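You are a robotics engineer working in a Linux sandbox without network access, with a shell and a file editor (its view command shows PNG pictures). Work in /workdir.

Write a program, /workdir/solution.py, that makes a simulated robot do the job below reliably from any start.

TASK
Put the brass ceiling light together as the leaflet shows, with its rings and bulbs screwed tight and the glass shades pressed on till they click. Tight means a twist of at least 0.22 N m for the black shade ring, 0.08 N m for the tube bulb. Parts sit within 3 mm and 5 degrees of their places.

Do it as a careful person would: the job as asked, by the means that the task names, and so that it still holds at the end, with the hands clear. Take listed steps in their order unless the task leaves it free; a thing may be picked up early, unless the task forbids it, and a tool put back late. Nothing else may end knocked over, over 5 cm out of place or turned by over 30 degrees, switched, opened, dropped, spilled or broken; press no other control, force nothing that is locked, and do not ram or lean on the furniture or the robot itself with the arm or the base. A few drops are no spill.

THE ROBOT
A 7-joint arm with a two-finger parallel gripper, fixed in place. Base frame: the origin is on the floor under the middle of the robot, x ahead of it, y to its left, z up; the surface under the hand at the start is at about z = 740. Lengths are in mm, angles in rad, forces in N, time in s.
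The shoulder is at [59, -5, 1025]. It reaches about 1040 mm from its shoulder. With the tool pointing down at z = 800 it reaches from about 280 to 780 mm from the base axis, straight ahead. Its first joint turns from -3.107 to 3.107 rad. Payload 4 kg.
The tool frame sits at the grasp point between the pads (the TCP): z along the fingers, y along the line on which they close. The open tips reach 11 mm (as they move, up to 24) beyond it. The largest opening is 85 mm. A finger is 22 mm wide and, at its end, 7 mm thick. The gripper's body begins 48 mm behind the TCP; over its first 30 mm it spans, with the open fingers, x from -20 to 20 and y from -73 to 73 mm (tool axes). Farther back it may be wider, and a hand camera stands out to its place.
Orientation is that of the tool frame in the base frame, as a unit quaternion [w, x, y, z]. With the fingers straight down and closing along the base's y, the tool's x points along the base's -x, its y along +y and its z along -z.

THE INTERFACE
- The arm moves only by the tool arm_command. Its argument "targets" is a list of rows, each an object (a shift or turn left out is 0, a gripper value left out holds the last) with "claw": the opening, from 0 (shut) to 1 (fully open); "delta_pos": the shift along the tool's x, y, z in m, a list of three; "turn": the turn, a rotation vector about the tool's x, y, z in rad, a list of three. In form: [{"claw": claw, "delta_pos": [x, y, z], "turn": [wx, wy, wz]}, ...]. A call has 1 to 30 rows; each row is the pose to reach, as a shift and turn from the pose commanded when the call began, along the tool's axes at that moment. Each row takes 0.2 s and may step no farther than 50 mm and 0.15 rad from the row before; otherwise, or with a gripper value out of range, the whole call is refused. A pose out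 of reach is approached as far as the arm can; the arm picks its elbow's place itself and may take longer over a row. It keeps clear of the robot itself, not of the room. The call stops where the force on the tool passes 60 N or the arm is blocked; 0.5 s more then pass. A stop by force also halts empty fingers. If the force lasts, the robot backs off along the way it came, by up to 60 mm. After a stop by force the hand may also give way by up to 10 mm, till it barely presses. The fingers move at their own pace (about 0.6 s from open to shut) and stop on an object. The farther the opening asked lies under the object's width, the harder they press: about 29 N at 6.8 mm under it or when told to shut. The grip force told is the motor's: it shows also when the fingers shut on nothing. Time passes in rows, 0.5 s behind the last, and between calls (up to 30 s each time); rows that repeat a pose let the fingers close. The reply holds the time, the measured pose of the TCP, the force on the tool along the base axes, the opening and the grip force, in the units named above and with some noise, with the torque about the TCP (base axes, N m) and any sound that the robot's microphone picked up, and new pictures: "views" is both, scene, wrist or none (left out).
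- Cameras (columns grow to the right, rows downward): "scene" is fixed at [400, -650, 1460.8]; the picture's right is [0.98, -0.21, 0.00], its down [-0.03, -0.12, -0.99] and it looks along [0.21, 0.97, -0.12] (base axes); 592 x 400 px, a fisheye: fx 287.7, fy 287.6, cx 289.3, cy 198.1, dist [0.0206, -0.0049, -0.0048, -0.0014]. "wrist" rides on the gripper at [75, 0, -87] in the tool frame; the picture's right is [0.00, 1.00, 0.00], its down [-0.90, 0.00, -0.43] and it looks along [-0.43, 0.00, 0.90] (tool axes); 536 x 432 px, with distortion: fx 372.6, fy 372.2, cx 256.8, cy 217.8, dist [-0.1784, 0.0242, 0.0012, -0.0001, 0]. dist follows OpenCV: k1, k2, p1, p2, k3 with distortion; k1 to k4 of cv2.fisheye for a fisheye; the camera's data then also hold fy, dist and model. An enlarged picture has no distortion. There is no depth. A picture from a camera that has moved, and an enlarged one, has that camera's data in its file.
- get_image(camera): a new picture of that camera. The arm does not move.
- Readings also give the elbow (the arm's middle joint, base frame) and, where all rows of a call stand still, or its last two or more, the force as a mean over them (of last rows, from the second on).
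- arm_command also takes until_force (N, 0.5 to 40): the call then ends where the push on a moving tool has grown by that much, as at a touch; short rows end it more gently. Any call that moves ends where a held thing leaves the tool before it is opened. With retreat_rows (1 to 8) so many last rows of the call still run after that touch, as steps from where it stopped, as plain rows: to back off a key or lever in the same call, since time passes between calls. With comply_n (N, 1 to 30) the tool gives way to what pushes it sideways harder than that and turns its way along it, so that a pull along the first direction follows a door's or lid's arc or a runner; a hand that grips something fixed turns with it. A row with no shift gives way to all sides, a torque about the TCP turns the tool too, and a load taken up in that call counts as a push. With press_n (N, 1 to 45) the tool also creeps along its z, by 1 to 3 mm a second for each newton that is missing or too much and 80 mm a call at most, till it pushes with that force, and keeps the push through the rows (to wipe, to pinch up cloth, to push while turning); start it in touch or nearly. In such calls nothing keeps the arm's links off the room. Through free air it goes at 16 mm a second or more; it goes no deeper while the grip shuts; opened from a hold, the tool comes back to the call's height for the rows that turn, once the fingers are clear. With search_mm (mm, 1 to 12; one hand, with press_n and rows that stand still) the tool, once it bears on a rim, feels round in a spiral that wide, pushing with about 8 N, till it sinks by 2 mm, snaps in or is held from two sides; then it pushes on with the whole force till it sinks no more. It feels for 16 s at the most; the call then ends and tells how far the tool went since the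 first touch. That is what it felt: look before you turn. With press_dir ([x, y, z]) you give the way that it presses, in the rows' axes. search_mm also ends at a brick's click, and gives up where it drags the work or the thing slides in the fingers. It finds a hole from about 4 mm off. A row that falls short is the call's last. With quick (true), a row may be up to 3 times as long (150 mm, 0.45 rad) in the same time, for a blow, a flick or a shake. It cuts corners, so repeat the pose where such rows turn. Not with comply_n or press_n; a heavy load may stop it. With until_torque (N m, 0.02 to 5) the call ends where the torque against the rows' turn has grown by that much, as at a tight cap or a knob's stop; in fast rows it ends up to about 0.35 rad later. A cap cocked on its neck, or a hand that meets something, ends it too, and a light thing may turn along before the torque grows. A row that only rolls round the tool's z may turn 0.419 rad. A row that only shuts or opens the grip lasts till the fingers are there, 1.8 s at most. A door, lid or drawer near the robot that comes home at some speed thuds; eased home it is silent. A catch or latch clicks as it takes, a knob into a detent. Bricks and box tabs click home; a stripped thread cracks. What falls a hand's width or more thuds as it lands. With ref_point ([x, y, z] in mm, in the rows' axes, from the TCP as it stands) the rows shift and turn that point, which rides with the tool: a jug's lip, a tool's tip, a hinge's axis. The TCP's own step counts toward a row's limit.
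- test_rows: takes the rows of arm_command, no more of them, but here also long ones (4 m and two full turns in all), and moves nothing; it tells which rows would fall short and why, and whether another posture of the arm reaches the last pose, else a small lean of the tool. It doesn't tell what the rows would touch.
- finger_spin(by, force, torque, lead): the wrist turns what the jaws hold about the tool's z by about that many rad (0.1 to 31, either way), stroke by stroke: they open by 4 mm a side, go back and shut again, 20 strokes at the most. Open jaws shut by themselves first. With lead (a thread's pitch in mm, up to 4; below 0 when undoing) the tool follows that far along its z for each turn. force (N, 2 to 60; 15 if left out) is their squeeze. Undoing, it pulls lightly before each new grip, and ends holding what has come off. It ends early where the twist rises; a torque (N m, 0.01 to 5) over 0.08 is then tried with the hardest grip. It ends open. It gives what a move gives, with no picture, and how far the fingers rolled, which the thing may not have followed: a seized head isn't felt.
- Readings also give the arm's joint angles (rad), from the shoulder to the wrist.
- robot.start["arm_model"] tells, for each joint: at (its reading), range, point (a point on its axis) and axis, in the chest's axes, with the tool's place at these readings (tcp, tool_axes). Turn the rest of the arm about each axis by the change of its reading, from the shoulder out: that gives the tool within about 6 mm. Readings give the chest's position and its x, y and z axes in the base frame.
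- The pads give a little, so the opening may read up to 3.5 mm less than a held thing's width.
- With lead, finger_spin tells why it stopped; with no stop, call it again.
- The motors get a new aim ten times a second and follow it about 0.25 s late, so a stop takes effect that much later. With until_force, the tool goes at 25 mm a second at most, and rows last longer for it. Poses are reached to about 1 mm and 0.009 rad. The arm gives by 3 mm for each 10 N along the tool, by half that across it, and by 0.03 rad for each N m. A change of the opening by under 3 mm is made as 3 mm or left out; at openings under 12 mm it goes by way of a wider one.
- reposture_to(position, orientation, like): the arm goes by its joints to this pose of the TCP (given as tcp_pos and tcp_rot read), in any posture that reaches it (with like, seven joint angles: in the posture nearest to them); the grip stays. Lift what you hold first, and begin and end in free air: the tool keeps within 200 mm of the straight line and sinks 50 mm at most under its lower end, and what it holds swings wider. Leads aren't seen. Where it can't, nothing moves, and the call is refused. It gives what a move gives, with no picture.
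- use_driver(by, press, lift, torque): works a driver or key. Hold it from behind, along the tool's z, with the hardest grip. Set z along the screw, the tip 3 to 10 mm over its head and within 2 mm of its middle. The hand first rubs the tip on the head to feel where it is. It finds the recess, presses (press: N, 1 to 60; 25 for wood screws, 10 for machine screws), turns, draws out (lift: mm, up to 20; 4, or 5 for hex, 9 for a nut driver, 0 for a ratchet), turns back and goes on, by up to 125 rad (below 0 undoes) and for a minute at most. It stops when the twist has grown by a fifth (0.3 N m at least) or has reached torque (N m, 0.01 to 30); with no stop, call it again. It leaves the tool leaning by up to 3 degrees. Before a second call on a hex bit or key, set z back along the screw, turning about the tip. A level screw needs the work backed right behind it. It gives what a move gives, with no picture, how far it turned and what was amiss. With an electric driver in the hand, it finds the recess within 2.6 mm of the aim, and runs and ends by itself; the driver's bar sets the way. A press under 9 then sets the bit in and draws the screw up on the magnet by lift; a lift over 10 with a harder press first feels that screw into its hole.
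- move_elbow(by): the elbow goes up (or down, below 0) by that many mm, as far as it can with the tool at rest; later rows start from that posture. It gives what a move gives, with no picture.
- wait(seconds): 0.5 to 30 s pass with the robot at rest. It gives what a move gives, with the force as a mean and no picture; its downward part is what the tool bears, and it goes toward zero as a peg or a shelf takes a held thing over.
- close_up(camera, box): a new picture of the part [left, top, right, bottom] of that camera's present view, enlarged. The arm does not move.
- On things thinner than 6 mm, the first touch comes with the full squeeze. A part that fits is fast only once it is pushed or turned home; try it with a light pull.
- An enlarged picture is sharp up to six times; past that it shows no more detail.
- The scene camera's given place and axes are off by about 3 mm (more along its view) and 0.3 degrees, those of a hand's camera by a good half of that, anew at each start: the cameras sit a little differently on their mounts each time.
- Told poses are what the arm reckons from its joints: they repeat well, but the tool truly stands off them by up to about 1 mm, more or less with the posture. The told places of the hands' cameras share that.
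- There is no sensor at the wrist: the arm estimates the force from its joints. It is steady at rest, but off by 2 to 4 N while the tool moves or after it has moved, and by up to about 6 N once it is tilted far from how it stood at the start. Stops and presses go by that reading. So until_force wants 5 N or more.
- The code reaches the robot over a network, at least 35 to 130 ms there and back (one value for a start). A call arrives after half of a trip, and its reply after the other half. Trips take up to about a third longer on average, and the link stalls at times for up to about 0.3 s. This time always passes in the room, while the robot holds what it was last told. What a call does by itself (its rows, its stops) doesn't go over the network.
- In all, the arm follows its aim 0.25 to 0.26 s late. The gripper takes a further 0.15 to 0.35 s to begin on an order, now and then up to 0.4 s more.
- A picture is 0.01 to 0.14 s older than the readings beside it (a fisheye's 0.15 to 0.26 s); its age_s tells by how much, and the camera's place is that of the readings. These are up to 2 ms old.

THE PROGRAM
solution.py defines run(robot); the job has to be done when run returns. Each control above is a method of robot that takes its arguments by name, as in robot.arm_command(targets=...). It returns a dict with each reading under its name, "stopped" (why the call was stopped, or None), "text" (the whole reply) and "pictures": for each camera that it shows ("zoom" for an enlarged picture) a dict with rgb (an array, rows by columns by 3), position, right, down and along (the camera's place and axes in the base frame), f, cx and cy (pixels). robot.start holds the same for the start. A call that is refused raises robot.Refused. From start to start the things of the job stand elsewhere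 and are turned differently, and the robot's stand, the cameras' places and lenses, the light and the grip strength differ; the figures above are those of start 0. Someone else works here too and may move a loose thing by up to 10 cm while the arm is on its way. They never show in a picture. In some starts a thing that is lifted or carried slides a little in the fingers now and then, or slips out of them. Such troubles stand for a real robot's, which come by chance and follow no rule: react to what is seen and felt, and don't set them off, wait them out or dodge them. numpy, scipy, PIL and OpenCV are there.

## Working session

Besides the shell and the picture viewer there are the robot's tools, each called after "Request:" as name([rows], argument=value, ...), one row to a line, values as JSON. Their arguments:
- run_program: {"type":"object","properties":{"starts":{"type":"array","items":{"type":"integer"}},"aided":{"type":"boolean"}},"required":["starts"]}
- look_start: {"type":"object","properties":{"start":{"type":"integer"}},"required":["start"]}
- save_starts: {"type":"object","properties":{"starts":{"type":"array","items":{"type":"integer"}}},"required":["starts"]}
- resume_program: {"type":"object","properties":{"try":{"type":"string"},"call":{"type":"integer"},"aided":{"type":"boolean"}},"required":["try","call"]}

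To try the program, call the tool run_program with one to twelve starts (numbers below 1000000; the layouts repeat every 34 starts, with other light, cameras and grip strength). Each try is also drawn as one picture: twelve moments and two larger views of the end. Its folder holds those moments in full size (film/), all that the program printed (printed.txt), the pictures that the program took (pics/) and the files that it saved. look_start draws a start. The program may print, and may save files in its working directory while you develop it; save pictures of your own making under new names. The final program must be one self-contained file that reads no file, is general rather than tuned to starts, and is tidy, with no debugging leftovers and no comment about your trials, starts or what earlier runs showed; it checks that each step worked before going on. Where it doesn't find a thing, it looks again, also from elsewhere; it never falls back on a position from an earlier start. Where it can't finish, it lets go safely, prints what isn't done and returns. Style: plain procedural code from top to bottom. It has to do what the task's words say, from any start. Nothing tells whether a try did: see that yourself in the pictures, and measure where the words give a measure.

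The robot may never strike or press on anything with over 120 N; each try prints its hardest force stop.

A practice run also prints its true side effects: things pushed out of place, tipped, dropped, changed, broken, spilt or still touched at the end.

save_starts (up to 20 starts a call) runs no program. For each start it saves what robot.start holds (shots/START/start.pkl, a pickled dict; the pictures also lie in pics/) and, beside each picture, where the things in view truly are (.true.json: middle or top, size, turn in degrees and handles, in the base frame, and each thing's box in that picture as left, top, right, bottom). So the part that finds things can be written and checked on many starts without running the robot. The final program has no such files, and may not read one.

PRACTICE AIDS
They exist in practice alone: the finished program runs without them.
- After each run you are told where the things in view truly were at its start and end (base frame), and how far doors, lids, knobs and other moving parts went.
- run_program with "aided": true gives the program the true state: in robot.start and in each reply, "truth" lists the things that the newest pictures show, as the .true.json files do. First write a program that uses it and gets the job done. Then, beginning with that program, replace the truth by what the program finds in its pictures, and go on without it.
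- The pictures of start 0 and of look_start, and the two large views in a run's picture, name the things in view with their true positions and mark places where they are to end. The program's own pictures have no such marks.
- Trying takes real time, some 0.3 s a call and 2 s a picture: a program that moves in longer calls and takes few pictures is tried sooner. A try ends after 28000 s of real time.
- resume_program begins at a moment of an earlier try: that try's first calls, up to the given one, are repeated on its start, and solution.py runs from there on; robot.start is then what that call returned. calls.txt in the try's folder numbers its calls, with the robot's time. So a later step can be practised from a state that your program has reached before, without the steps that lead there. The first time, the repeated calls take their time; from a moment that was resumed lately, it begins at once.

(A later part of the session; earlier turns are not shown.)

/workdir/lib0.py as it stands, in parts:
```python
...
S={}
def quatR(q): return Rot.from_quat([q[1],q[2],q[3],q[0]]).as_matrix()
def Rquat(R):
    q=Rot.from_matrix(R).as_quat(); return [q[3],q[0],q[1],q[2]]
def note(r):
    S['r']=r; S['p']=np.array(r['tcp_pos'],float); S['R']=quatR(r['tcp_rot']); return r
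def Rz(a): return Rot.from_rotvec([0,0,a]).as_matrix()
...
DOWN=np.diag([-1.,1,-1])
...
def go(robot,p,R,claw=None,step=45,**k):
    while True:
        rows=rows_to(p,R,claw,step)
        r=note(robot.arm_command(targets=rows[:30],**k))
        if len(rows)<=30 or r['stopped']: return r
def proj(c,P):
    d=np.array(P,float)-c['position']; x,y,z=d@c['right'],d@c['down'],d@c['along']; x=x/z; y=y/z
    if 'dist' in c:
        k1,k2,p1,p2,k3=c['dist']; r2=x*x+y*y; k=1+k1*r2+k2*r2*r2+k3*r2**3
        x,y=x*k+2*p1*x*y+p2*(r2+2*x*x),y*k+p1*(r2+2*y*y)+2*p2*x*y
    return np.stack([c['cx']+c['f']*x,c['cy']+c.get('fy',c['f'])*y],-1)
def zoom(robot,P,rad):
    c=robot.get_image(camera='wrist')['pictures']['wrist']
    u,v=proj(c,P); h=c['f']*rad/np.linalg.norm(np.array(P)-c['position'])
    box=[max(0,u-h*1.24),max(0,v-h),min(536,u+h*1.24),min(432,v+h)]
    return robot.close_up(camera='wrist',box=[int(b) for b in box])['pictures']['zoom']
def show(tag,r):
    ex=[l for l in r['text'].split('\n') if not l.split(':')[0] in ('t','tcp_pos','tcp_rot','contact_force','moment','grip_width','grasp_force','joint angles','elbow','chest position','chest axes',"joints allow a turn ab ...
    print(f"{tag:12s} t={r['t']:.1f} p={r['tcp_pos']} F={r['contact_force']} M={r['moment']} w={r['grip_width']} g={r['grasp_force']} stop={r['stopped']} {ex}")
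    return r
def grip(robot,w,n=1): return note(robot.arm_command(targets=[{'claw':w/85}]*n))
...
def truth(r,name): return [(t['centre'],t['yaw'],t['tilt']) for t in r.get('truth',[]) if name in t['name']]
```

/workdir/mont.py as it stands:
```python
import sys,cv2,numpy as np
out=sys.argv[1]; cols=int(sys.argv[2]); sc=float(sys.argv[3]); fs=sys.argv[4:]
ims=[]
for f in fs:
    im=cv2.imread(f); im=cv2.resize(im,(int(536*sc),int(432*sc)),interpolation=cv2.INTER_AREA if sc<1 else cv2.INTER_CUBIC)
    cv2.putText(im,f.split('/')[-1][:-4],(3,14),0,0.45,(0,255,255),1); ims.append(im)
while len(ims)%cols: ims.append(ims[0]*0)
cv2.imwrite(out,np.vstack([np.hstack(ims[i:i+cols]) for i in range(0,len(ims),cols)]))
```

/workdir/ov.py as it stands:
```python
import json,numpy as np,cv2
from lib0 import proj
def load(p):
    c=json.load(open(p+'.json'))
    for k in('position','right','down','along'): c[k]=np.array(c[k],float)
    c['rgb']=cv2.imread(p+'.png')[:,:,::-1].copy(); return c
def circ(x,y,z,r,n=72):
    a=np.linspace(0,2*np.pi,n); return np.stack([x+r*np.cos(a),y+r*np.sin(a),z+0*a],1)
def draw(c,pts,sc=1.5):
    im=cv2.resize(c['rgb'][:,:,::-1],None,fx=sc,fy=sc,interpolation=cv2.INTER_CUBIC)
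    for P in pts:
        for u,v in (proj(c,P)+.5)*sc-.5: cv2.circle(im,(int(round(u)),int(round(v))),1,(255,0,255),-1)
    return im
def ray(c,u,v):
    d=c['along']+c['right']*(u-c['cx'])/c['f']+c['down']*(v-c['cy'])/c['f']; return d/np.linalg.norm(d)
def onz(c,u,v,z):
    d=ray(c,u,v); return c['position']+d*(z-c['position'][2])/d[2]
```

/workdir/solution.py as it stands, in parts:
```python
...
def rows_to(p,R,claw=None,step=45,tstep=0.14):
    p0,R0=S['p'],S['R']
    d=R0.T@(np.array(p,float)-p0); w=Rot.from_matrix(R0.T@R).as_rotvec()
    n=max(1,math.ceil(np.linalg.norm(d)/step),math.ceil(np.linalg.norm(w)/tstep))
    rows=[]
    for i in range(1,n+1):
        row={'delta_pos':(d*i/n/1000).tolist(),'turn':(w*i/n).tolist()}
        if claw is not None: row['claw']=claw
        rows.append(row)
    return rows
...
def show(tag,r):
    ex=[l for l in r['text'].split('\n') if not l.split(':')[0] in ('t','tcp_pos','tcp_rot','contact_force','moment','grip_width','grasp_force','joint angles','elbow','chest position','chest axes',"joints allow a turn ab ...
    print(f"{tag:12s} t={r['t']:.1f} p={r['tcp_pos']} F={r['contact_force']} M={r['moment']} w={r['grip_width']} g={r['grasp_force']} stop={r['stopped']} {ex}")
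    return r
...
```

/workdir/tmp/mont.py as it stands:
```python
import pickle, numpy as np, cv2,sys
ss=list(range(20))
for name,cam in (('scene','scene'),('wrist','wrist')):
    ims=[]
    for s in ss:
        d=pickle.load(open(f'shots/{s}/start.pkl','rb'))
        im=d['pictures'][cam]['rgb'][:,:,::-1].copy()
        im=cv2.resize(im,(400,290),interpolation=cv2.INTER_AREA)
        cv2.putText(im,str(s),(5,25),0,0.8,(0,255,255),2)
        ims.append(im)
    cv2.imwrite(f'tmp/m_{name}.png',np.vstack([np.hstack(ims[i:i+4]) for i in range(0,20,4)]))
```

Request:
run_program(starts=[2], aided=true)

```text
start 2: the program ran to its end; ended at 37 s after 18 calls; force stops 0; side effects: shade ring is still touched; picture: runs/006_start2/film.png
truly, at the start (base frame, mm): brass light bar middle [585.0, 70.0, 779.0], turned -90.0 degrees; brass shade gallery middle [405.0, -251.0, 747.0], turned -156.0 degrees; brass shade gallery middle [480.0, -153.0, 747.0], turned -135.0 degrees; brass shade gallery middle [493.0, 231.0, 747.0], turned 70.0 degrees; black shade ring middle [526.0, 412.0, 746.0], turned 15.0 degrees; tube bulb middle [392.0, 303.0, 752.0], turned 66.0 degrees; green glass shade middle [758.0, 372.0, 769.0], turned -17.0 degrees; black shade ring middle [485.0, 78.0, 746.0], turned -123.0 degrees; tube bulb middle [725.0, 209.0, 752.0], turned 171.0 degrees; green glass shade middle [705.0, -88.0, 769.0], turned 83.0 degrees; black shade ring middle [688.0, 74.0, 746.0], turned -80.0 degrees; tube bulb middle [404.0, 208.0, 752.0], turned 31.0 degrees; green glass shade middle [369.0, 64.0, 769.0], turned 21.0 degrees; ceiling light leaflet middle [899.0, 44.0, 873.0], turned -90.0 degrees; bulb rack middle [610.0, 315.0, 753.0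], turned -90.0 degrees
truly, at the end (base frame, mm): brass light bar middle [585.0, 70.0, 779.0], turned -90.0 degrees; brass shade gallery middle [405.0, -251.0, 747.0], turned -156.0 degrees; brass shade gallery middle [585.0, -44.0, 787.0], turned -134.0 degrees; brass shade gallery middle [493.0, 231.0, 747.0], turned 70.0 degrees; black shade ring middle [526.0, 412.0, 746.0], turned 15.0 degrees; tube bulb middle [392.0, 303.0, 752.0], turned 66.0 degrees; black shade ring middle [585.0, -44.0, 811.0], turned -123.0 degrees; tube bulb middle [725.0, 209.0, 752.0], turned 171.0 degrees; green glass shade middle [705.0, -88.0, 769.0], turned 83.0 degrees; black shade ring middle [688.0, 74.0, 746.0], turned -80.0 degrees; tube bulb middle [404.0, 208.0, 752.0], turned 31.0 degrees; green glass shade middle [369.0, 64.0, 769.0], turned 21.0 degrees; ceiling light leaflet middle [899.0, 44.0, 873.0], turned -90.0 degrees; bulb rack middle [610.0, 315.0, 753.0], turned -90.0 degrees
t=16.5 p=[585.4, -46.1, 869.2] F=[0.4, -0.2, -1.6] M=[-0.01, 0.23, -0.18] w=56.1 g=28.6 stop=None []
over         t=17.3 p=[584.8, -44.6, 845.7] F=[0.4, -0.1, -0.5] M=[-0.01, 0.05, -0.06] w=56.1 g=29.0 stop=None []
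place        t=20.7 p=[585.2, -45.2, 801.9] F=[-0.3, 0.3, 0.3] M=[-0.19, -0.18, 0.15] w=56.1 g=29.0 stop=stopped in row 13: the force on the tool changed by as much as was asked; the commanded pose now lies on the row's line, as far along as the tool got ["stopped in row 13: the force on the tool changed by as much as was asked; the commanded pose now lies on the row's line, as far along as the tool got"]
open         t=22.7 p=[585.5, -44.4, 802.2] F=[0.5, 0.3, -0.4] M=[-0.03, 0.02, -0.04] w=72.4 g=0.2 stop=None ['mean force: [-0.12, 0.3, -0.03]']
up           t=24.0 p=[584.9, -44.8, 900.1] F=[1.5, 0.2, -1.9] M=[-0.12, 0.28, -0.21] w=72.4 g=0.0 stop=None []
[([405.0, -251.0, 747.0], -156.0, 0), ([585.0, -44.0, 787.0], -134.0, 0), ([493.0, 231.0, 747.0], 70.0, 0)] [([585.0, 70.0, 779.0], -90.0, 0)] 22.890251398086548
over         t=26.2 p=[485.4, 77.5, 899.6] F=[-0.4, -0.4, -0.1] M=[-0.06, 0.19, -0.11] w=72.4 g=0.0 stop=None []
down         t=27.4 p=[485.1, 78.7, 789.6] F=[-0.5, 0.2, 0.9] M=[-0.1, -0.17, -0.13] w=60.5 g=0.1 stop=None []
down         t=29.0 p=[485.5, 77.6, 764.2] F=[0.0, -0.4, -1.4] M=[-0.05, 0.01, 0.02] w=60.5 g=0.1 stop=None []
grip         t=30.6 p=[485.6, 77.6, 764.5] F=[0.1, 0.0, -1.5] M=[-0.07, 0.04, -0.03] w=42.0 g=28.8 stop=None ['mean force: [-0.01, -0.27, -1.31]']
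up           t=32.0 p=[484.3, 77.8, 869.9] F=[-0.6, 0.3, -1.1] M=[-0.12, 0.12, -0.27] w=42.0 g=28.9 stop=None []
[([526.0, 412.0, 746.0], 15.0, 0), ([485.0, 78.0, 852.0], -123.0, 0), ([688.0, 74.0, 746.0], -80.0, 0)]
over         t=33.5 p=[585.4, -46.3, 869.5] F=[-0.7, -0.9, -1.5] M=[0.06, 0.12, -0.26] w=42.0 g=29.1 stop=None []
over         t=35.0 p=[584.9, -43.9, 847.7] F=[-0.4, 0.3, -0.5] M=[-0.15, 0.14, -0.08] w=42.0 g=28.3 stop=None []
place        t=37.3 p=[585.0, -45.3, 827.8] F=[0.6, -1.4, -1.5] M=[0.05, 0.04, -0.22] w=42.0 g=28.3 stop=stopped in row 8: the force on the tool changed by as much as was asked; the commanded pose now lies on the row's line, as far along as the tool got ["stopped in row 8: the force on the tool changed by as much as was asked; the commanded pose now lies on the row's line, as far along as the tool got"]
[([526.0, 412.0, 746.0], 15.0, 0), ([585.0, -44.0, 810.0], -123.0, 0), ([688.0, 74.0, 746.0], -80.0, 0)] 35.66103219985962
```

```bash
cd /workdir; d=$(ls -d runs/* | tail -1); python3 mont.py tmp/a.png 4 0.8 $(ls $d/pics/*wrist.png); head -c 2500 $d/printed.txt
```

```text
rep          t=8.2 p=[479.5, -153.1, 900.2] F=[-0.2, -0.8, -0.4] M=[0.24, 0.04, -0.16] w=85.1 g=0.1 stop=None []
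down         t=9.6 p=[480.5, -152.6, 789.7] F=[-0.9, -0.3, 0.9] M=[0.0, 0.02, 0.04] w=76.3 g=0.0 stop=None []
down         t=11.3 p=[479.8, -153.3, 762.3] F=[1.0, -0.2, 0.2] M=[-0.04, 0.26, 0.1] w=75.9 g=0.0 stop=None []
grip         t=13.2 p=[479.7, -153.5, 762.3] F=[1.1, -0.6, 0.4] M=[-0.03, 0.25, 0.08] w=56.3 g=28.9 stop=None ['mean force: [1.31, -0.59, 0.26]']
up           t=14.4 p=[479.8, -152.6, 870.0] F=[0.2, -0.2, -1.1] M=[-0.02, 0.06, -0.13] w=56.1 g=29.0 stop=None []
[([405.0, -251.0, 747.0], -156.0, 0), ([481.0, -152.0, 856.0], -134.0, 0), ([493.0, 231.0, 747.0], 70.0, 0)]
over         t=16.5 p=[585.4, -46.1, 869.2] F=[0.4, -0.2, -1.6] M=[-0.01, 0.23, -0.18] w=56.1 g=28.6 stop=None []
over         t=17.3 p=[584.8, -44.6, 845.7] F=[0.4, -0.1, -0.5] M=[-0.01, 0.05, -0.06] w=56.1 g=29.0 stop=None []
place        t=20.7 p=[585.2, -45.2, 801.9] F=[-0.3, 0.3, 0.3] M=[-0.19, -0.18, 0.15] w=56.1 g=29.0 stop=stopped in row 13: the force on the tool changed by as much as was asked; the commanded pose now lies on the row's line, as far along as the tool got ["stopped in row 13: the force on the tool changed by as much as was asked; the commanded pose now lies on the row's line, as far along as the tool got"]
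open         t=22.7 p=[585.5, -44.4, 802.2] F=[0.5, 0.3, -0.4] M=[-0.03, 0.02, -0.04] w=72.4 g=0.2 stop=None ['mean force: [-0.12, 0.3, -0.03]']
up           t=24.0 p=[584.9, -44.8, 900.1] F=[1.5, 0.2, -1.9] M=[-0.12, 0.28, -0.21] w=72.4 g=0.0 stop=None []
[([405.0, -251.0, 747.0], -156.0, 0), ([585.0, -44.0, 787.0], -134.0, 0), ([493.0, 231.0, 747.0], 70.0, 0)] [([585.0, 70.0, 779.0], -90.0, 0)] 22.890251398086548
over         t=26.2 p=[485.4, 77.5, 899.6] F=[-0.4, -0.4, -0.1] M=[-0.06, 0.19, -0.11] w=72.4 g=0.0 stop=None []
down         t=27.4 p=[485.1, 78.7, 789.6] F=[-0.5, 0.2, 0.9] M=[-0.1, -0.17, -0.13] w=60.5 g=0.1 stop=None []
down         t=29.0 p=[485.5, 77.6, 764.2] F=[0.0, -0.4, -1.4] M=[-0.05, 0.01, 0.02] w=60.5 g=0.1 stop=None []
grip         t=30.6 p=[485.6, 77.6, 764.5] F=[0.1, 0.0, -1.5] M=[-0.07, 0.04, -0.03] w=42.0 g=28.8 stop=None ['mean force: [-0.01, -0.27, -1.31]']
up           t=32.0 p=[484.3, 77.8, 869.9] F=[-0.6, 0.3, -1.1] M=[-0.12, 0.12, -0.27] w=42.0 g=28.9 stop=None []
[([526.0, 412.0, 746.0], 15.0, 0), ([485.0, 78.0, 852.0], -123.0, 0), ([688.0, 74.0, 746.0], -80.0, 0)]
over         t=33.5 p=[585.4, -46.3, 869.
```

View /workdir/tmp/a.png

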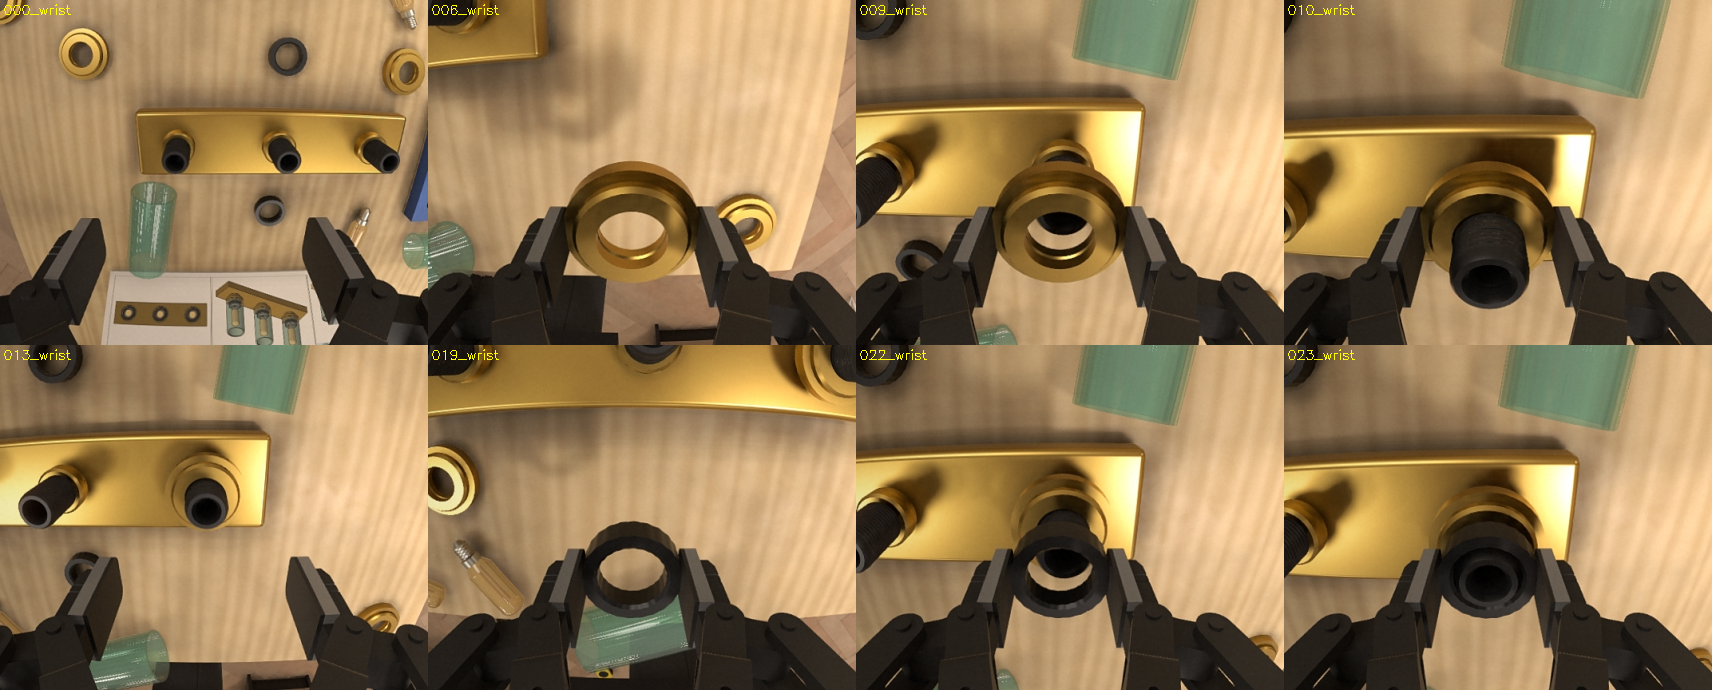

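```bash
cd /workdir; cat lib0.py > solution.py; cat >> solution.py <<'E'
import time
def run(robot):
    note(robot.start)
    t0=time.time()
    R=Rz(np.pi)@DOWN
    for i in range(3):
        r=show('spin',note(robot.finger_spin(by=31,force=20,torque=0.3,lead=2)))
        r2=robot.get_image(camera='wrist')
        print(r['joint angles'],truth(r2,'ring'),truth(r2,'bar'),time.time()-t0)
        if 'twist' in r['text'] or r['stopped']: break
    show('up',go(robot,[585,-45,900],S['R'],views='wrist'))
    print(truth(S['r'],'ring'),truth(S['r'],'bar'),time.time()-t0)
E
```

```text
(no output)
```

Request:
resume_program(try="006_start2", call=18, aided=true)

```text
start 2: the program ran to its end; ended at 142 s after 5 calls; force stops 0; side effects: none; picture: runs/007_start2/film.png
truly, at the start (base frame, mm): brass light bar middle [585.0, 70.0, 779.0], turned -90.0 degrees; brass shade gallery middle [405.0, -251.0, 747.0], turned -156.0 degrees; brass shade gallery middle [480.0, -153.0, 747.0], turned -135.0 degrees; brass shade gallery middle [493.0, 231.0, 747.0], turned 70.0 degrees; black shade ring middle [526.0, 412.0, 746.0], turned 15.0 degrees; tube bulb middle [392.0, 303.0, 752.0], turned 66.0 degrees; green glass shade middle [758.0, 372.0, 769.0], turned -17.0 degrees; black shade ring middle [485.0, 78.0, 746.0], turned -123.0 degrees; tube bulb middle [725.0, 209.0, 752.0], turned 171.0 degrees; green glass shade middle [705.0, -88.0, 769.0], turned 83.0 degrees; black shade ring middle [688.0, 74.0, 746.0], turned -80.0 degrees; tube bulb middle [404.0, 208.0, 752.0], turned 31.0 degrees; green glass shade middle [369.0, 64.0, 769.0], turned 21.0 degrees; ceiling light leaflet middle [899.0, 44.0, 873.0], turned -90.0 degrees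; bulb rack middle [610.0, 315.0, 753.0], turned -90.0 degrees
truly, at the end (base frame, mm): brass light bar middle [585.0, 71.0, 779.0], turned -90.0 degrees; brass shade gallery middle [405.0, -251.0, 747.0], turned -156.0 degrees; brass shade gallery middle [585.0, -44.0, 787.0], turned -134.0 degrees; brass shade gallery middle [493.0, 231.0, 747.0], turned 70.0 degrees; black shade ring middle [526.0, 412.0, 746.0], turned 15.0 degrees; tube bulb middle [392.0, 303.0, 752.0], turned 66.0 degrees; green glass shade middle [758.0, 372.0, 769.0], turned -17.0 degrees; black shade ring middle [585.0, -44.0, 801.0], turned -177.0 degrees; tube bulb middle [725.0, 209.0, 752.0], turned 171.0 degrees; green glass shade middle [705.0, -88.0, 769.0], turned 83.0 degrees; black shade ring middle [688.0, 74.0, 746.0], turned -80.0 degrees; tube bulb middle [404.0, 208.0, 752.0], turned 31.0 degrees; green glass shade middle [369.0, 64.0, 769.0], turned 21.0 degrees; ceiling light leaflet middle [899.0, 44.0, 873.0], turned -90.0 degrees; bulb rack middle [610.0, 315.0, 753.0], turned -90.0 degrees
spin         t=102.3 p=[584.8, -45.1, 820.9] F=[0.6, -0.4, -0.7] M=[0.0, 0.09, -0.13] w=61.6 g=0.1 stop=None ['mean force: [0.58, -0.31, -0.43]', 'fingers rolled: 16.057', 'strokes: 6']
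[0.353, 0.859, 0.794, 1.552, -0.702, 1.03, -2.847] [([526.0, 412.0, 746.0], 15.0, 0), ([585.0, -44.0, 803.0], 35.0, 0), ([688.0, 74.0, 746.0], -80.0, 0)] [([585.0, 71.0, 779.0], -90.0, 0)] 69.38135719299316
spin         t=141.0 p=[584.6, -45.5, 820.4] F=[-0.7, 0.4, 0.1] M=[-0.13, 0.04, 0.06] w=62.7 g=0.1 stop=the twist at the wrist rose to the torque asked for ['mean force: [-0.42, 0.2, 0.03]', 'fingers rolled: 3.368', 'strokes: 4', 'stopped: the twist at the wrist rose to the torque asked for']
[0.042, 0.747, 0.225, 1.543, -0.213, 0.864, -0.852] [([526.0, 412.0, 746.0], 15.0, 0), ([585.0, -44.0, 801.0], -177.0, 0), ([688.0, 74.0, 746.0], -80.0, 0)] [([585.0, 71.0, 779.0], -90.0, 0)] 114.47127151489258
up           t=142.1 p=[584.6, -45.6, 900.2] F=[0.6, 0.4, -2.0] M=[-0.16, 0.1, -0.14] w=62.7 g=0.0 stop=None []
[([526.0, 412.0, 746.0], 15.0, 0), ([585.0, -44.0, 801.0], -177.0, 0), ([688.0, 74.0, 746.0], -80.0, 0)] [([585.0, 71.0, 779.0], -90.0, 0)] 115.45105934143066
```

```bash
cd /workdir; cat lib0.py > solution.py; cat >> solution.py <<'E'
import time
def fish(c,P):
    d=np.array(P,float)-c['position']; x,y,z=d@c['right'],d@c['down'],d@c['along']
    r=np.hypot(x,y); th=np.arctan2(r,z); k=c['dist']; td=th*(1+k[0]*th**2+k[1]*th**4+k[2]*th**6+k[3]*th**8)
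    return np.stack([c['cx']+c['f']*td*x/r,c['cy']+c['fy']*td*y/r],-1)
def run(robot):
    note(robot.start); t0=time.time()
    c=robot.start['pictures']['scene']; p=S['p'].copy()
    d=p-c['position']; az=math.atan2(d[1],d[0]); print(c['position'],p,az)
    for yaw,w in ((az+np.pi/2,85),(az,85),(az,25)):
        note(robot.reposture_to(position=p.tolist(),orientation=Rquat(Rz(yaw)@DOWN)))
        grip(robot,w)
        u,v=fish(c,p+[0,0,90]); h=c['f']*150/np.linalg.norm(d)
        robot.close_up(camera='scene',box=[int(max(0,u-h)),int(max(0,v-h)),int(min(592,u+h)),int(min(400,v+h))])
        print(S['r']['tcp_pos'],S['r']['tcp_rot'],S['r']['t'],time.time()-t0,time.time())
E
```

```text
(no output)
```

Request:
run_program(starts=[3,12])

```text
start 3: the program ran to its end; ended at 9 s after 9 calls; force stops 0; side effects: none; picture: runs/008_start3/film.png
truly, at the start (base frame, mm): brass light bar middle [635.0, 70.0, 779.0], turned -90.0 degrees; brass shade gallery middle [481.0, -65.0, 747.0], turned -35.0 degrees; brass shade gallery middle [745.0, 35.0, 747.0], turned -127.0 degrees; brass shade gallery middle [486.0, 378.0, 747.0], turned 147.0 degrees; black shade ring middle [465.0, 113.0, 746.0], turned 33.0 degrees; tube bulb middle [543.0, 182.0, 752.0], turned 80.0 degrees; green glass shade middle [648.0, 423.0, 769.0], turned -68.0 degrees; black shade ring middle [471.0, 231.0, 746.0], turned 122.0 degrees; tube bulb middle [767.0, 153.0, 752.0], turned -129.0 degrees; green glass shade middle [760.0, -81.0, 769.0], turned 140.0 degrees; black shade ring middle [506.0, 39.0, 746.0], turned -139.0 degrees; tube bulb middle [740.0, 246.0, 752.0], turned -5.0 degrees; green glass shade middle [725.0, -227.0, 769.0], turned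 94.0 degrees
truly, at the end (base frame, mm): brass light bar middle [635.0, 70.0, 779.0], turned -90.0 degrees; brass shade gallery middle [481.0, -65.0, 747.0], turned -35.0 degrees; brass shade gallery middle [745.0, 35.0, 747.0], turned -127.0 degrees; brass shade gallery middle [486.0, 378.0, 747.0], turned 147.0 degrees; black shade ring middle [465.0, 113.0, 746.0], turned 33.0 degrees; tube bulb middle [543.0, 182.0, 752.0], turned 80.0 degrees; green glass shade middle [648.0, 423.0, 769.0], turned -68.0 degrees; black shade ring middle [471.0, 231.0, 746.0], turned 122.0 degrees; tube bulb middle [767.0, 153.0, 752.0], turned -129.0 degrees; green glass shade middle [760.0, -81.0, 769.0], turned 140.0 degrees; black shade ring middle [506.0, 39.0, 746.0], turned -139.0 degrees; tube bulb middle [740.0, 246.0, 752.0], turned -5.0 degrees; green glass shade middle [725.0, -227.0, 769.0], turned 94.0 degrees
[ 400.   500.  1300.8] [ 451.7   86.4 1096.7] -1.4464413322481353
[452.0, 86.3, 1096.4] [0.0, -0.062, 0.998, 0.001] 1.8 2.1154630184173584 1798597699.8948066
[451.7, 86.7, 1096.8] [-0.003, 0.663, 0.749, -0.001] 6.9 5.570023059844971 1798597703.3493655
[451.7, 86.7, 1096.9] [-0.003, 0.663, 0.749, -0.001] 9.3 7.553529500961304 1798597705.3328712

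start 12: the program ran to its end; ended at 19 s after 9 calls; force stops 0; side effects: none; picture: runs/008_start12/film.png
truly, at the start (base frame, mm): brass light bar middle [635.0, 70.0, 779.0], turned -90.0 degrees; brass shade gallery middle [564.0, -254.0, 747.0], turned 62.0 degrees; brass shade gallery middle [514.0, 86.0, 747.0], turned -30.0 degrees; brass shade gallery middle [729.0, 218.0, 747.0], turned 23.0 degrees; black shade ring middle [738.0, 72.0, 746.0], turned -44.0 degrees; tube bulb middle [717.0, 398.0, 752.0], turned -160.0 degrees; green glass shade middle [476.0, 368.0, 769.0], turned -119.0 degrees; black shade ring middle [719.0, -5.0, 746.0], turned -178.0 degrees; tube bulb middle [481.0, 202.0, 752.0], turned -42.0 degrees; green glass shade middle [746.0, -117.0, 769.0], turned -126.0 degrees; black shade ring middle [494.0, -9.0, 746.0], turned -88.0 degrees; tube bulb middle [427.0, 172.0, 752.0], turned -71.0 degrees; green glass shade middle [718.0, -230.0, 769.0], turned 71.0 degrees; ceiling light leaflet middle [951.0, -2.0, 873.0], turned -98.0 degrees
truly, at the end (base frame, mm): brass light bar middle [635.0, 70.0, 779.0], turned -90.0 degrees; brass shade gallery middle [564.0, -254.0, 747.0], turned 62.0 degrees; brass shade gallery middle [514.0, 86.0, 747.0], turned -30.0 degrees; brass shade gallery middle [729.0, 218.0, 747.0], turned 23.0 degrees; black shade ring middle [738.0, 72.0, 746.0], turned -44.0 degrees; tube bulb middle [717.0, 398.0, 752.0], turned -160.0 degrees; green glass shade middle [476.0, 368.0, 769.0], turned -119.0 degrees; black shade ring middle [719.0, -5.0, 746.0], turned -178.0 degrees; tube bulb middle [481.0, 202.0, 752.0], turned -42.0 degrees; green glass shade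 middle [746.0, -117.0, 769.0], turned -126.0 degrees; black shade ring middle [494.0, -9.0, 746.0], turned -88.0 degrees; tube bulb middle [427.0, 172.0, 752.0], turned -71.0 degrees; green glass shade middle [718.0, -230.0, 769.0], turned 71.0 degrees; ceiling light leaflet middle [951.0, -2.0, 873.0], turned -98.0 degrees
[ 400.   500.  1300.8] [538.4 -76.2 990.3] -1.3350675635695717
[538.5, -76.3, 990.2] [0.0, -0.118, 0.993, 0.0] 2.2 2.1762192249298096 1798597700.1490595
[538.2, -76.4, 990.5] [-0.001, 0.62, 0.784, -0.001] 15.8 10.174883127212524 1798597708.1477225
[538.2, -76.4, 990.5] [-0.001, 0.62, 0.784, -0.001] 18.4 12.158418416976929 1798597710.1312578
```

```bash
cd /workdir; d=$(ls -d runs/* | tail -2); python3 - <<'E'
from ov import *
import glob,re
from lib0 import quatR
ims=[]
d=sorted(glob.glob('runs/*start3'))[-1]
L=open(d+'/printed.txt').read().split('\n')[1:]
for f,l in zip(sorted(glob.glob(d+'/pics/*zoom.png')),L):
    c=load(f[:-4]); p,q=[np.array(eval(x)) for x in re.findall(r'\[.*?\]',l)]; R=quatR(q)
    d0=c['position']-p; ax=0 if abs(d0@R[:,0])<abs(d0@R[:,1]) else 1
    # resample on the tool's plane facing the camera
    a,z=np.meshgrid(np.arange(-130,130,.5),np.arange(-330,40,.5))
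    P=p+a[...,None]*R[:,ax]+z[...,None]*R[:,2]; uv=proj(c,P).astype('float32')
    im=cv2.remap(c['rgb'][:,:,::-1],uv[...,0],uv[...,1],cv2.INTER_CUBIC); im=(255*(im/255)**.7).astype('uint8')
    for k in range(-120,130,20): cv2.line(im,(2*(k+130),0),(2*(k+130),740),(0,255,255) if k==0 else (90,140,90),1); cv2.putText(im,str(k),(2*(k+130)-10,735),0,.35,(0,255,255))
    for k in range(-320,40,20): cv2.line(im,(0,2*(k+330)),(520,2*(k+330)),(0,255,255) if k==0 else (90,140,90),1); cv2.putText(im,str(k),(0,2*(k+330)),0,.35,(0,255,255))
    ims.append(im); print(ax,d0@R)
cv2.imwrite('tmp/a.png',np.hstack(ims))
E
```

```text
0 [ 3.70880003e-01  4.17362286e+02 -2.03567272e+02]
1 [ 417.16323213   -2.27142018 -202.67081293]
1 [ 417.16291551   -2.27087289 -202.57081493]
```

View /workdir/tmp/a.png

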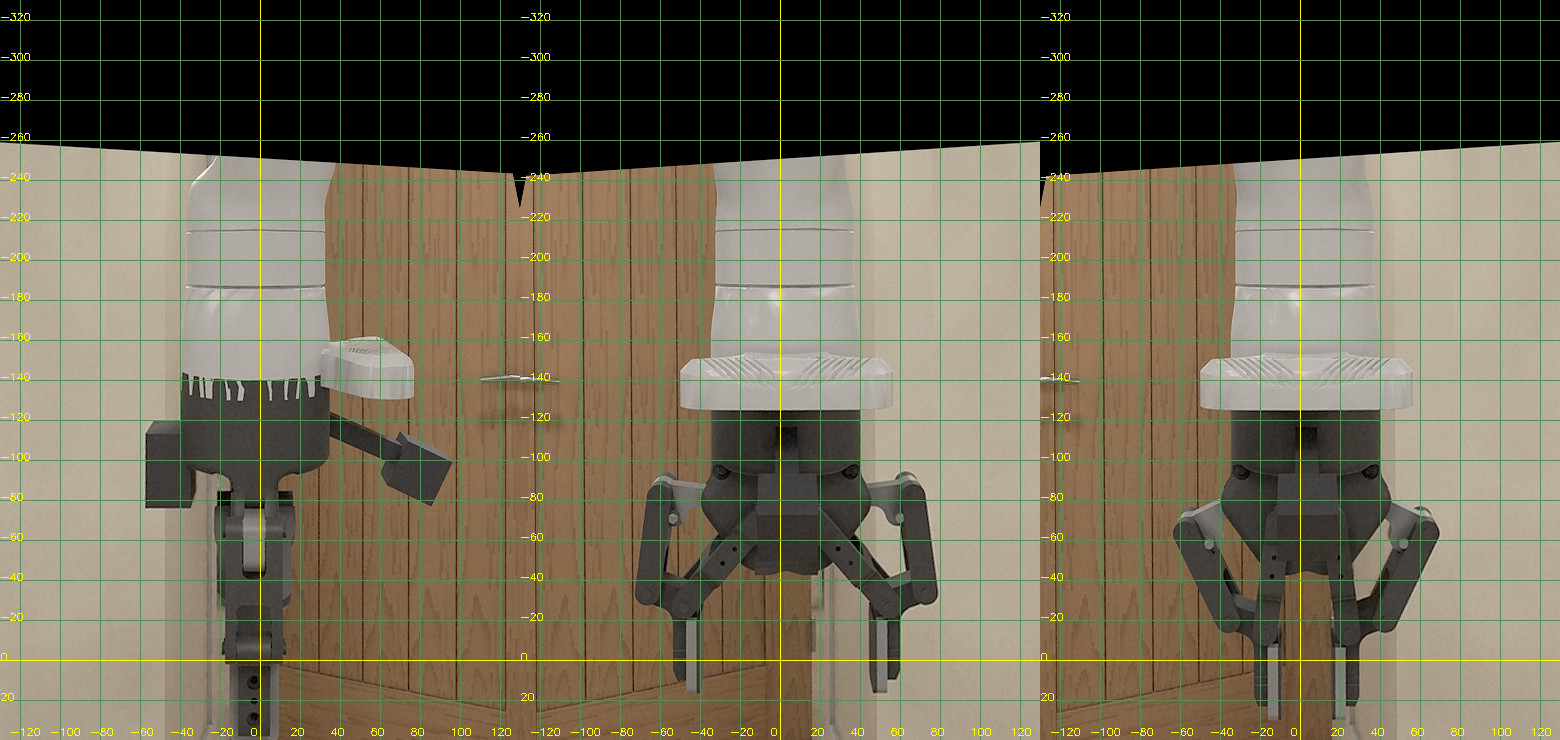

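```bash
cd /workdir; mkdir -p src; cat > src/a_head.py <<'E'
"""Assemble the brass ceiling light: galleries, rings, bulbs, shades, three of each.

Lengths are in mm and angles in rad. A thing is a dict with its kind, its centre "c" and its
axis "a", which points up when the thing sits in its place on the light.
"""
import itertools
import math

import cv2
import numpy as np
from scipy import ndimage, optimize
from scipy.spatial.transform import Rotation

UP = np.array([0.0, 0.0, 1.0])
DOWN_TOOL = np.diag([1.0, -1.0, -1.0])      # fingers down, camera on the +x side
FULL_OPEN = 85.0

# Radius and length of the parts, and the opening that the jaws read on them.
RADIUS = {"gallery": 29.0, "ring": 21.0, "bulb": 12.5, "shade": 29.0}
LENGTH = {"gallery": 15.0, "ring": 13.0, "bulb": 85.0, "shade": 120.0}
GRIP_WIDTH = {"gallery": 56.3, "ring": 42.0, "bulb": 25.0, "shade": 57.0}

# The light bar: heights are counted from the table.
BAR_HALF = (165.0, 40.0)
BAR_TOP = 26.0
SOCKET_PITCH = 115.0
SOCKET_TOP = 78.0
SEAT = {"gallery": 40.0, "ring": 55.0, "bulb": 55.0, "shade": 48.0}     # underside when home

state = {}


# ---------------------------------------------------------------- geometry

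def unit(v):
    return v / np.linalg.norm(v, axis=-1, keepdims=True)


def spin(axis, angle):
    """Rotation matrices about one unit axis, for one angle or an array of them."""
    k = np.cross(np.eye(3), axis)
    angle = np.asarray(angle, float)[..., None, None]
    return np.eye(3) + np.sin(angle) * k + (1 - np.cos(angle)) * (k @ k)


def rot_y(angle):
    return spin([0.0, 1.0, 0.0], angle)


def rot_z(angle):
    return spin(UP, angle)


def apply(matrices, vectors):
    return (matrices @ np.asarray(vectors, float)[..., None])[..., 0]


def heading(angle):
    angle = np.asarray(angle, float)
    return np.stack([np.cos(angle), np.sin(angle), 0 * angle], -1)


def bearing(v):
    return math.atan2(v[1], v[0])


def turn_onto(a, b):
    """The shortest rotation that takes the unit vector a to b."""
    return Rotation.align_vectors([b], [a])[0].as_matrix()


def rotation_size(matrix):
    return Rotation.from_matrix(matrix).magnitude()


E
cat > src/b_arm.py <<'E'
# ---------------------------------------------------------------- the arm and the hand

def read_arm_model(start):
    model = {key: np.array(value, float) for key, value in start["arm_model"].items()}
    model["point"] += start["chest position"]
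    model["tcp"] += start["chest position"]
    point = model["point"]
    model["shoulder"] = np.array([point[0, 0], point[0, 1], point[1, 2]])
    model["upper"] = abs((point[3] - point[1]) @ model["axis"][2])
    model["fore"] = abs((point[5] - point[3]) @ model["axis"][4])
    model["hand"] = abs((model["tcp"] - point[5]) @ model["axis"][6])
    state["arm"] = model


def forward(q):
    """TCP, tool axes, and each joint's point and axis, for an array of postures."""
    arm = state["arm"]
    rot, shift = np.eye(3), np.zeros(q.shape[:-1] + (3,))
    points, axes = [], []
    for j in range(7):
        points.append(shift + apply(rot, arm["point"][j]))
        axes.append(0 * shift + apply(rot, arm["axis"][j]))
        rot = rot @ spin(unit(arm["axis"][j]), q[..., j] - arm["at"][j])
        shift = points[-1] - apply(rot, arm["point"][j])
    return (shift + apply(rot, arm["tcp"]), rot @ arm["tool_axes"].T,
            np.stack(points, -2), np.stack(axes, -2))


def postures(p, rot):
    """Postures (n, branches, 7) for n poses, and how far each stays from the arm's limits."""
    arm = state["arm"]
    upper, fore = arm["upper"], arm["fore"]
    swivel = np.array([0.0, 0.3, -0.3, 0.6, -0.6, 0.9, -0.9])[:, None]
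    wrist = (p - arm["hand"] * rot[..., 2] - arm["shoulder"])[:, None]
    span = np.linalg.norm(wrist, axis=-1, keepdims=True)
    spare = (upper + fore - 4 - span[..., 0]) / 60
    span = np.clip(span, upper - fore + 1, upper + fore - 0.1)
    ahead = unit(wrist)
    side = unit(np.cross(UP, ahead))
    along = (upper ** 2 - fore ** 2 + span ** 2) / (2 * span)
    out = np.cos(swivel) * np.cross(ahead, side) + np.sin(swivel) * side
    elbow = ahead * along + np.sqrt(upper ** 2 - along ** 2) * out
    lean = np.where((elbow * wrist)[..., :2].sum(-1) < 0, -1.0, 1.0)
    q1 = np.arctan2(lean * elbow[..., 1], lean * elbow[..., 0])
    q2 = lean * np.arccos(elbow[..., 2] / upper)
    frame = rot_z(q1) @ rot_y(q2)
    forearm = apply(frame.swapaxes(-1, -2), unit(ahead * span - elbow))
    q3, q4 = -np.arctan2(forearm[..., 1], forearm[..., 0]), np.arccos(forearm[..., 2])
    rest = (frame @ rot_z(-q3) @ rot_y(q4)).swapaxes(-1, -2) @ rot[:, None] @ rot_z(math.pi)
    branches = []
    for sign in (1, -1):
        q5 = -np.arctan2(sign * rest[..., 1, 2], sign * rest[..., 0, 2])
        q6 = sign * np.arccos(np.clip(rest[..., 2, 2], -1, 1))
        q7 = -np.arctan2(sign * rest[..., 2, 1], -sign * rest[..., 2, 0])
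        branches.append(np.stack([q1, q2, q3, q4, q5, q6, q7], -1))
    q = np.concatenate(branches, 1)
    margin = np.minimum(q - arm["range"][:, 0], arm["range"][:, 1] - q).min(-1)
    near_column = (np.linalg.norm(wrist[..., :2], axis=-1) - 190) / 200
    return q, np.minimum(margin, np.minimum(spare, near_column))


def tip_reach(width):
    """How far the finger tips lie beyond the TCP at this opening."""
    return math.sqrt(57.5 ** 2 - (width / 2 - 5.7) ** 2) - 33.0


def hand_balls(width):
    """Balls (x, y, z, radius) in the tool frame that cover the hand at this opening."""
    h, t = width / 2, tip_reach(width)
    half = [(x, h + 3.5, t - 3.5, 3.5) for x in (-8, 0, 8)]
    half += [(x, h + 7, t - z, 7) for x in (-5, 5) for z in (13, 23, 33)]
    half += [(x, h + 8, t - 45, 9) for x in (-11, 11)]
    half += [(0, h + 23, t - 50, 12), (0, max(h + 20, 52), -75, 17), (0, 20, -68, 21),
             (58, 26, -145, 27)]
    middle = [(0, 0, -105, 42), (0, 0, -150, 42), (0, 0, -200, 42), (0, 0, -250, 45),
              (0, 0, -305, 56), (79, 0, -96, 25), (-45, 0, -98, 27)]
    return np.array(half + [(x, -y, z, r) for x, y, z, r in half] + middle, float)


def part_balls(thing):
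    """Balls that cover a part, in the frame that its centre and axis are given in."""
    radius, half = RADIUS[thing["kind"]], LENGTH[thing["kind"]] / 2
    rim = turn_onto(UP, thing["a"])
    size = min(7.0, half)
    return np.array([[*(thing["c"] + s * thing["a"] + rim @ heading(k) * (radius - size)), size]
                     for s in np.linspace(size - half, half - size, 1 + int(half / 12))
                     for k in np.arange(8) * math.pi / 4])


def solid(centre, axes, half):
    """A box (three half sizes) or a cylinder along the third axis (radius, half length)."""
    return {"c": np.asarray(centre, float), "axes": axes, "half": np.array(half, float)}


def part_solid(thing):
    return solid(thing["c"], turn_onto(UP, thing["a"]),
                 (RADIUS[thing["kind"]], LENGTH[thing["kind"]] / 2))


def distance(points, solids):
    """How far each point is from the nearest of the solids."""
    nearest = np.full(points.shape[:-1], 1e3)
    for one in solids:
        local = np.abs((points - one["c"]) @ one["axes"])
        if len(one["half"]) == 2:
            local = np.stack([np.hypot(local[..., 0], local[..., 1]), local[..., 2]], -1)
        over = local - one["half"]
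        gap = np.linalg.norm(np.maximum(over, 0), axis=-1) + np.minimum(over.max(-1), 0)
        nearest = np.minimum(nearest, gap)
    return nearest


def clearance(p, rot, balls, solids, table_slack=0.0):
    """The smallest gap between balls that ride with the tool and the room, for each pose."""
    points = p[..., None, :] + balls[:, :3] @ rot.swapaxes(-1, -2)
    over_table = points[..., 2] - state["table"] + table_slack
    return (np.minimum(distance(points, solids), over_table) - balls[:, 3]).min(-1)


# ---------------------------------------------------------------- moving

def note(reply):
    """Keep the newest readings."""
    w, x, y, z = reply["tcp_rot"]
    state["p"] = np.array(reply["tcp_pos"], float)
    state["rot"] = Rotation.from_quat([x, y, z, w]).as_matrix()
    state["q"] = np.array(reply["joint angles"], float)
    state["width"] = reply["grip_width"]
    return reply


def move(robot, p, rot=None, step=40.0, width=None, **options):
    """Go straight to a pose, in rows of at most this many mm."""
    rot = state["rot"] if rot is None else rot
    while True:
        shift = state["rot"].T @ (p - state["p"])
        turn = Rotation.from_matrix(state["rot"].T @ rot).as_rotvec()
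        count = math.ceil(max(np.linalg.norm(shift) / step, np.linalg.norm(turn) / 0.1, 1))
        rows = [{"delta_pos": (shift * k / count / 1000).tolist(),
                 "turn": (turn * k / count).tolist()} for k in range(1, min(count, 30) + 1)]
        if width is not None:
            rows[0]["claw"] = min(width / FULL_OPEN, 1.0)
        reply = note(robot.arm_command(targets=rows, **options))
        if count <= 30 or reply["stopped"] or "out of reach" in reply["text"]:
            return reply


def set_jaws(robot, width):
    return note(robot.arm_command(targets=[{"claw": min(width / FULL_OPEN, 1.0)}]))


def reposture(robot, p, rot, q):
    x, y, z, w = Rotation.from_matrix(rot).as_quat()
    return note(robot.reposture_to(position=[float(v) for v in p], like=[float(v) for v in q],
                                   orientation=[float(w), float(x), float(y), float(z)]))


E
cat > src/dbg.py <<'E'
import time
def show(tag,r):
    ex=[l for l in r['text'].split('\n') if not l.split(':')[0] in ('t','tcp_pos','tcp_rot','contact_force','moment','grip_width','grasp_force','joint angles','elbow','chest position','chest axes',"joints allow a turn about the tool's z of") and not l.startswith('stopped')]
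    print(f"{tag:8s} t={r['t']:.0f} p={r['tcp_pos']} F={r['contact_force']} w={r['grip_width']} g={r['grasp_force']} stop={(r['stopped'] or '')[:60]} {ex}")
    return r
def truth(r,name): return [(t['centre'],t['yaw'],t['tilt']) for t in r.get('truth',[]) if name in t['name']]
def goq(robot,p,R):
    p=np.array(p,float); q,m=postures(p[None],R[None]); q,m=q[0],m[0]
    k=np.argmin(np.abs(q-state['q']).max(1)*.2-np.minimum(m,.3)*10+np.abs(q[:,2]))
    r=reposture(robot,p,R,q[k]); print('  want',np.round(q[k],2),round(m[k],2),'got',np.round(state['q'],2), np.round(forward(state['q'])[0]-state['p'],1)); return r
E
cat src/a_head.py src/b_arm.py src/dbg.py > solution.py; cat >> solution.py <<'E'
def run(robot):
    note(robot.start); read_arm_model(robot.start); state['table']=740
    S=np.array([585,-44.5,818.])
    # bulb with the cap towards the robot: tool straight down
    c=np.array([725,209,752.5]); cap=heading(np.radians(171))
    R=rot_z(np.radians(171))@DOWN_TOOL
    R=rot_z(np.radians(-9))@DOWN_TOOL
    g=c-cap*18; g[2]=740+tip_reach(25)+2
    goq(robot,g+[0,0,100],R)
    move(robot,g+[0,0,80],R,width=45,views='wrist')
    show('down',move(robot,g,R,step=10,until_force=8))
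    show('grip',set_jaws(robot,0))
    ct=state['rot'].T@(c-state['p']); at=state['rot'].T@(-cap)
    r=show('up',move(robot,g+[0,0,130],R,views='wrist')); print(truth(r,'bulb'))
    R0=turn_onto(R@at,UP)@R
    R2=rot_z(-bearing(R0[:,2]))@R0
    def at_tip(h): return S+[0,0,h+42.5]-R2@ct
    goq(robot,at_tip(120),R2)
    r=show('above',move(robot,at_tip(10),R2,views='wrist')); print(truth(r,'bulb'))
    r=show('above',move(robot,at_tip(5),R2))
    r=show('in',move(robot,at_tip(-35),R2,step=3,until_force=6,views='wrist')); print(truth(r,'bulb'))
    show('open',set_jaws(robot,50))
    r=show('back',move(robot,state['p']-R2[:,2]*60,R2,views='wrist')); print(truth(r,'bulb'))
    move(robot,state['p']+[0,0,120],R2)
    goq(robot,S+[0,0,160],rot_z(1.57)@DOWN_TOOL)
    r=robot.get_image(camera='wrist'); print(truth(r,'bulb'))
E
```

```text
(no output)
```

Request:
resume_program(try="007_start2", call=23, aided=true)

```text
start 2: the program crashed; ended at 155 s after 6 calls; force stops 0; side effects: tube bulb is still touched; picture: runs/009_start2/film.png
truly, at the start (base frame, mm): brass light bar middle [585.0, 70.0, 779.0], turned -90.0 degrees; brass shade gallery middle [405.0, -251.0, 747.0], turned -156.0 degrees; brass shade gallery middle [480.0, -153.0, 747.0], turned -135.0 degrees; brass shade gallery middle [493.0, 231.0, 747.0], turned 70.0 degrees; black shade ring middle [526.0, 412.0, 746.0], turned 15.0 degrees; tube bulb middle [392.0, 303.0, 752.0], turned 66.0 degrees; green glass shade middle [758.0, 372.0, 769.0], turned -17.0 degrees; black shade ring middle [485.0, 78.0, 746.0], turned -123.0 degrees; tube bulb middle [725.0, 209.0, 752.0], turned 171.0 degrees; green glass shade middle [705.0, -88.0, 769.0], turned 83.0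 degrees; black shade ring middle [688.0, 74.0, 746.0], turned -80.0 degrees; tube bulb middle [404.0, 208.0, 752.0], turned 31.0 degrees; green glass shade middle [369.0, 64.0, 769.0], turned 21.0 degrees; ceiling light leaflet middle [899.0, 44.0, 873.0], turned -90.0 degrees; bulb rack middle [610.0, 315.0, 753.0], turned -90.0 degrees
truly, at the end (base frame, mm): brass light bar middle [585.0, 71.0, 779.0], turned -90.0 degrees; brass shade gallery middle [405.0, -251.0, 747.0], turned -156.0 degrees; brass shade gallery middle [585.0, -44.0, 787.0], turned -134.0 degrees; brass shade gallery middle [493.0, 231.0, 747.0], turned 70.0 degrees; black shade ring middle [526.0, 412.0, 746.0], turned 15.0 degrees; tube bulb middle [392.0, 303.0, 752.0], turned 66.0 degrees; green glass shade middle [758.0, 372.0, 769.0], turned -17.0 degrees; black shade ring middle [585.0, -44.0, 801.0], turned -177.0 degrees; tube bulb middle [725.0, 209.0, 882.0], turned -129.0 degrees; green glass shade middle [705.0, -88.0, 769.0], turned 83.0 degrees; black shade ring middle [688.0, 74.0, 746.0], turned -80.0 degrees; tube bulb middle [404.0, 208.0, 752.0], turned 31.0 degrees; green glass shade middle [369.0, 64.0, 769.0], turned 21.0 degrees; bulb rack middle [610.0, 315.0, 753.0], turned -90.0 degrees; ceiling light leaflet middle [899.0, 44.0, 873.0], turned -90.0 degrees
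  want [ 0.29  1.25  0.    0.26 -0.    1.63 -0.45] 0.04 got [ 0.3   1.24  0.07  0.27 -0.07  1.62 -0.44] [-0.1 -0.   0.4]
down     t=152 p=[742.5, 206.1, 765.3] F=[0.7, -0.4, -1.4] w=44.9 g=0.1 stop= []
grip     t=154 p=[742.4, 206.3, 765.7] F=[1.0, -0.4, -1.0] w=24.9 g=29.0 stop= ['mean force: [0.75, -0.41, -0.74]']
up       t=155 p=[742.0, 205.7, 895.8] F=[0.5, -0.2, -2.5] w=24.9 g=28.5 stop= []
[([392.0, 303.0, 752.0], 66.0, 90), ([725.0, 209.0, 882.0], -128.0, 90), ([404.0, 208.0, 752.0], 31.0, 90), ([610.0, 315.0, 753.0], -90.0, 0)]
Traceback (most recent call last):
  File "solution.py", line 260, in run
    goq(robot,at_tip(120),R2)
    ~~~^^^^^^^^^^^^^^^^^^^^^^
  File "solution.py", line 242, in goq
    r=reposture(robot,p,R,q[k]); print('  want',np.round(q[k],2),round(m[k],2),'got',np.round(state['q'],2), np.round(forward(state['q'])[0]-state['p'],1)); return r
  File "solution.py", line 229, in reposture
    return note(robot.reposture_to(position=[float(v) for v in p], like=[float(v) for v in q],
                ~~~~~~~~~~~~~~~~~~^^^^^^^^^^^^^^^^^^^^^^^^^^^^^^^^^^^^^^^^^^^^^^^^^^^^^^^^^^^^
Refused: it found no way there; nothing moved
```

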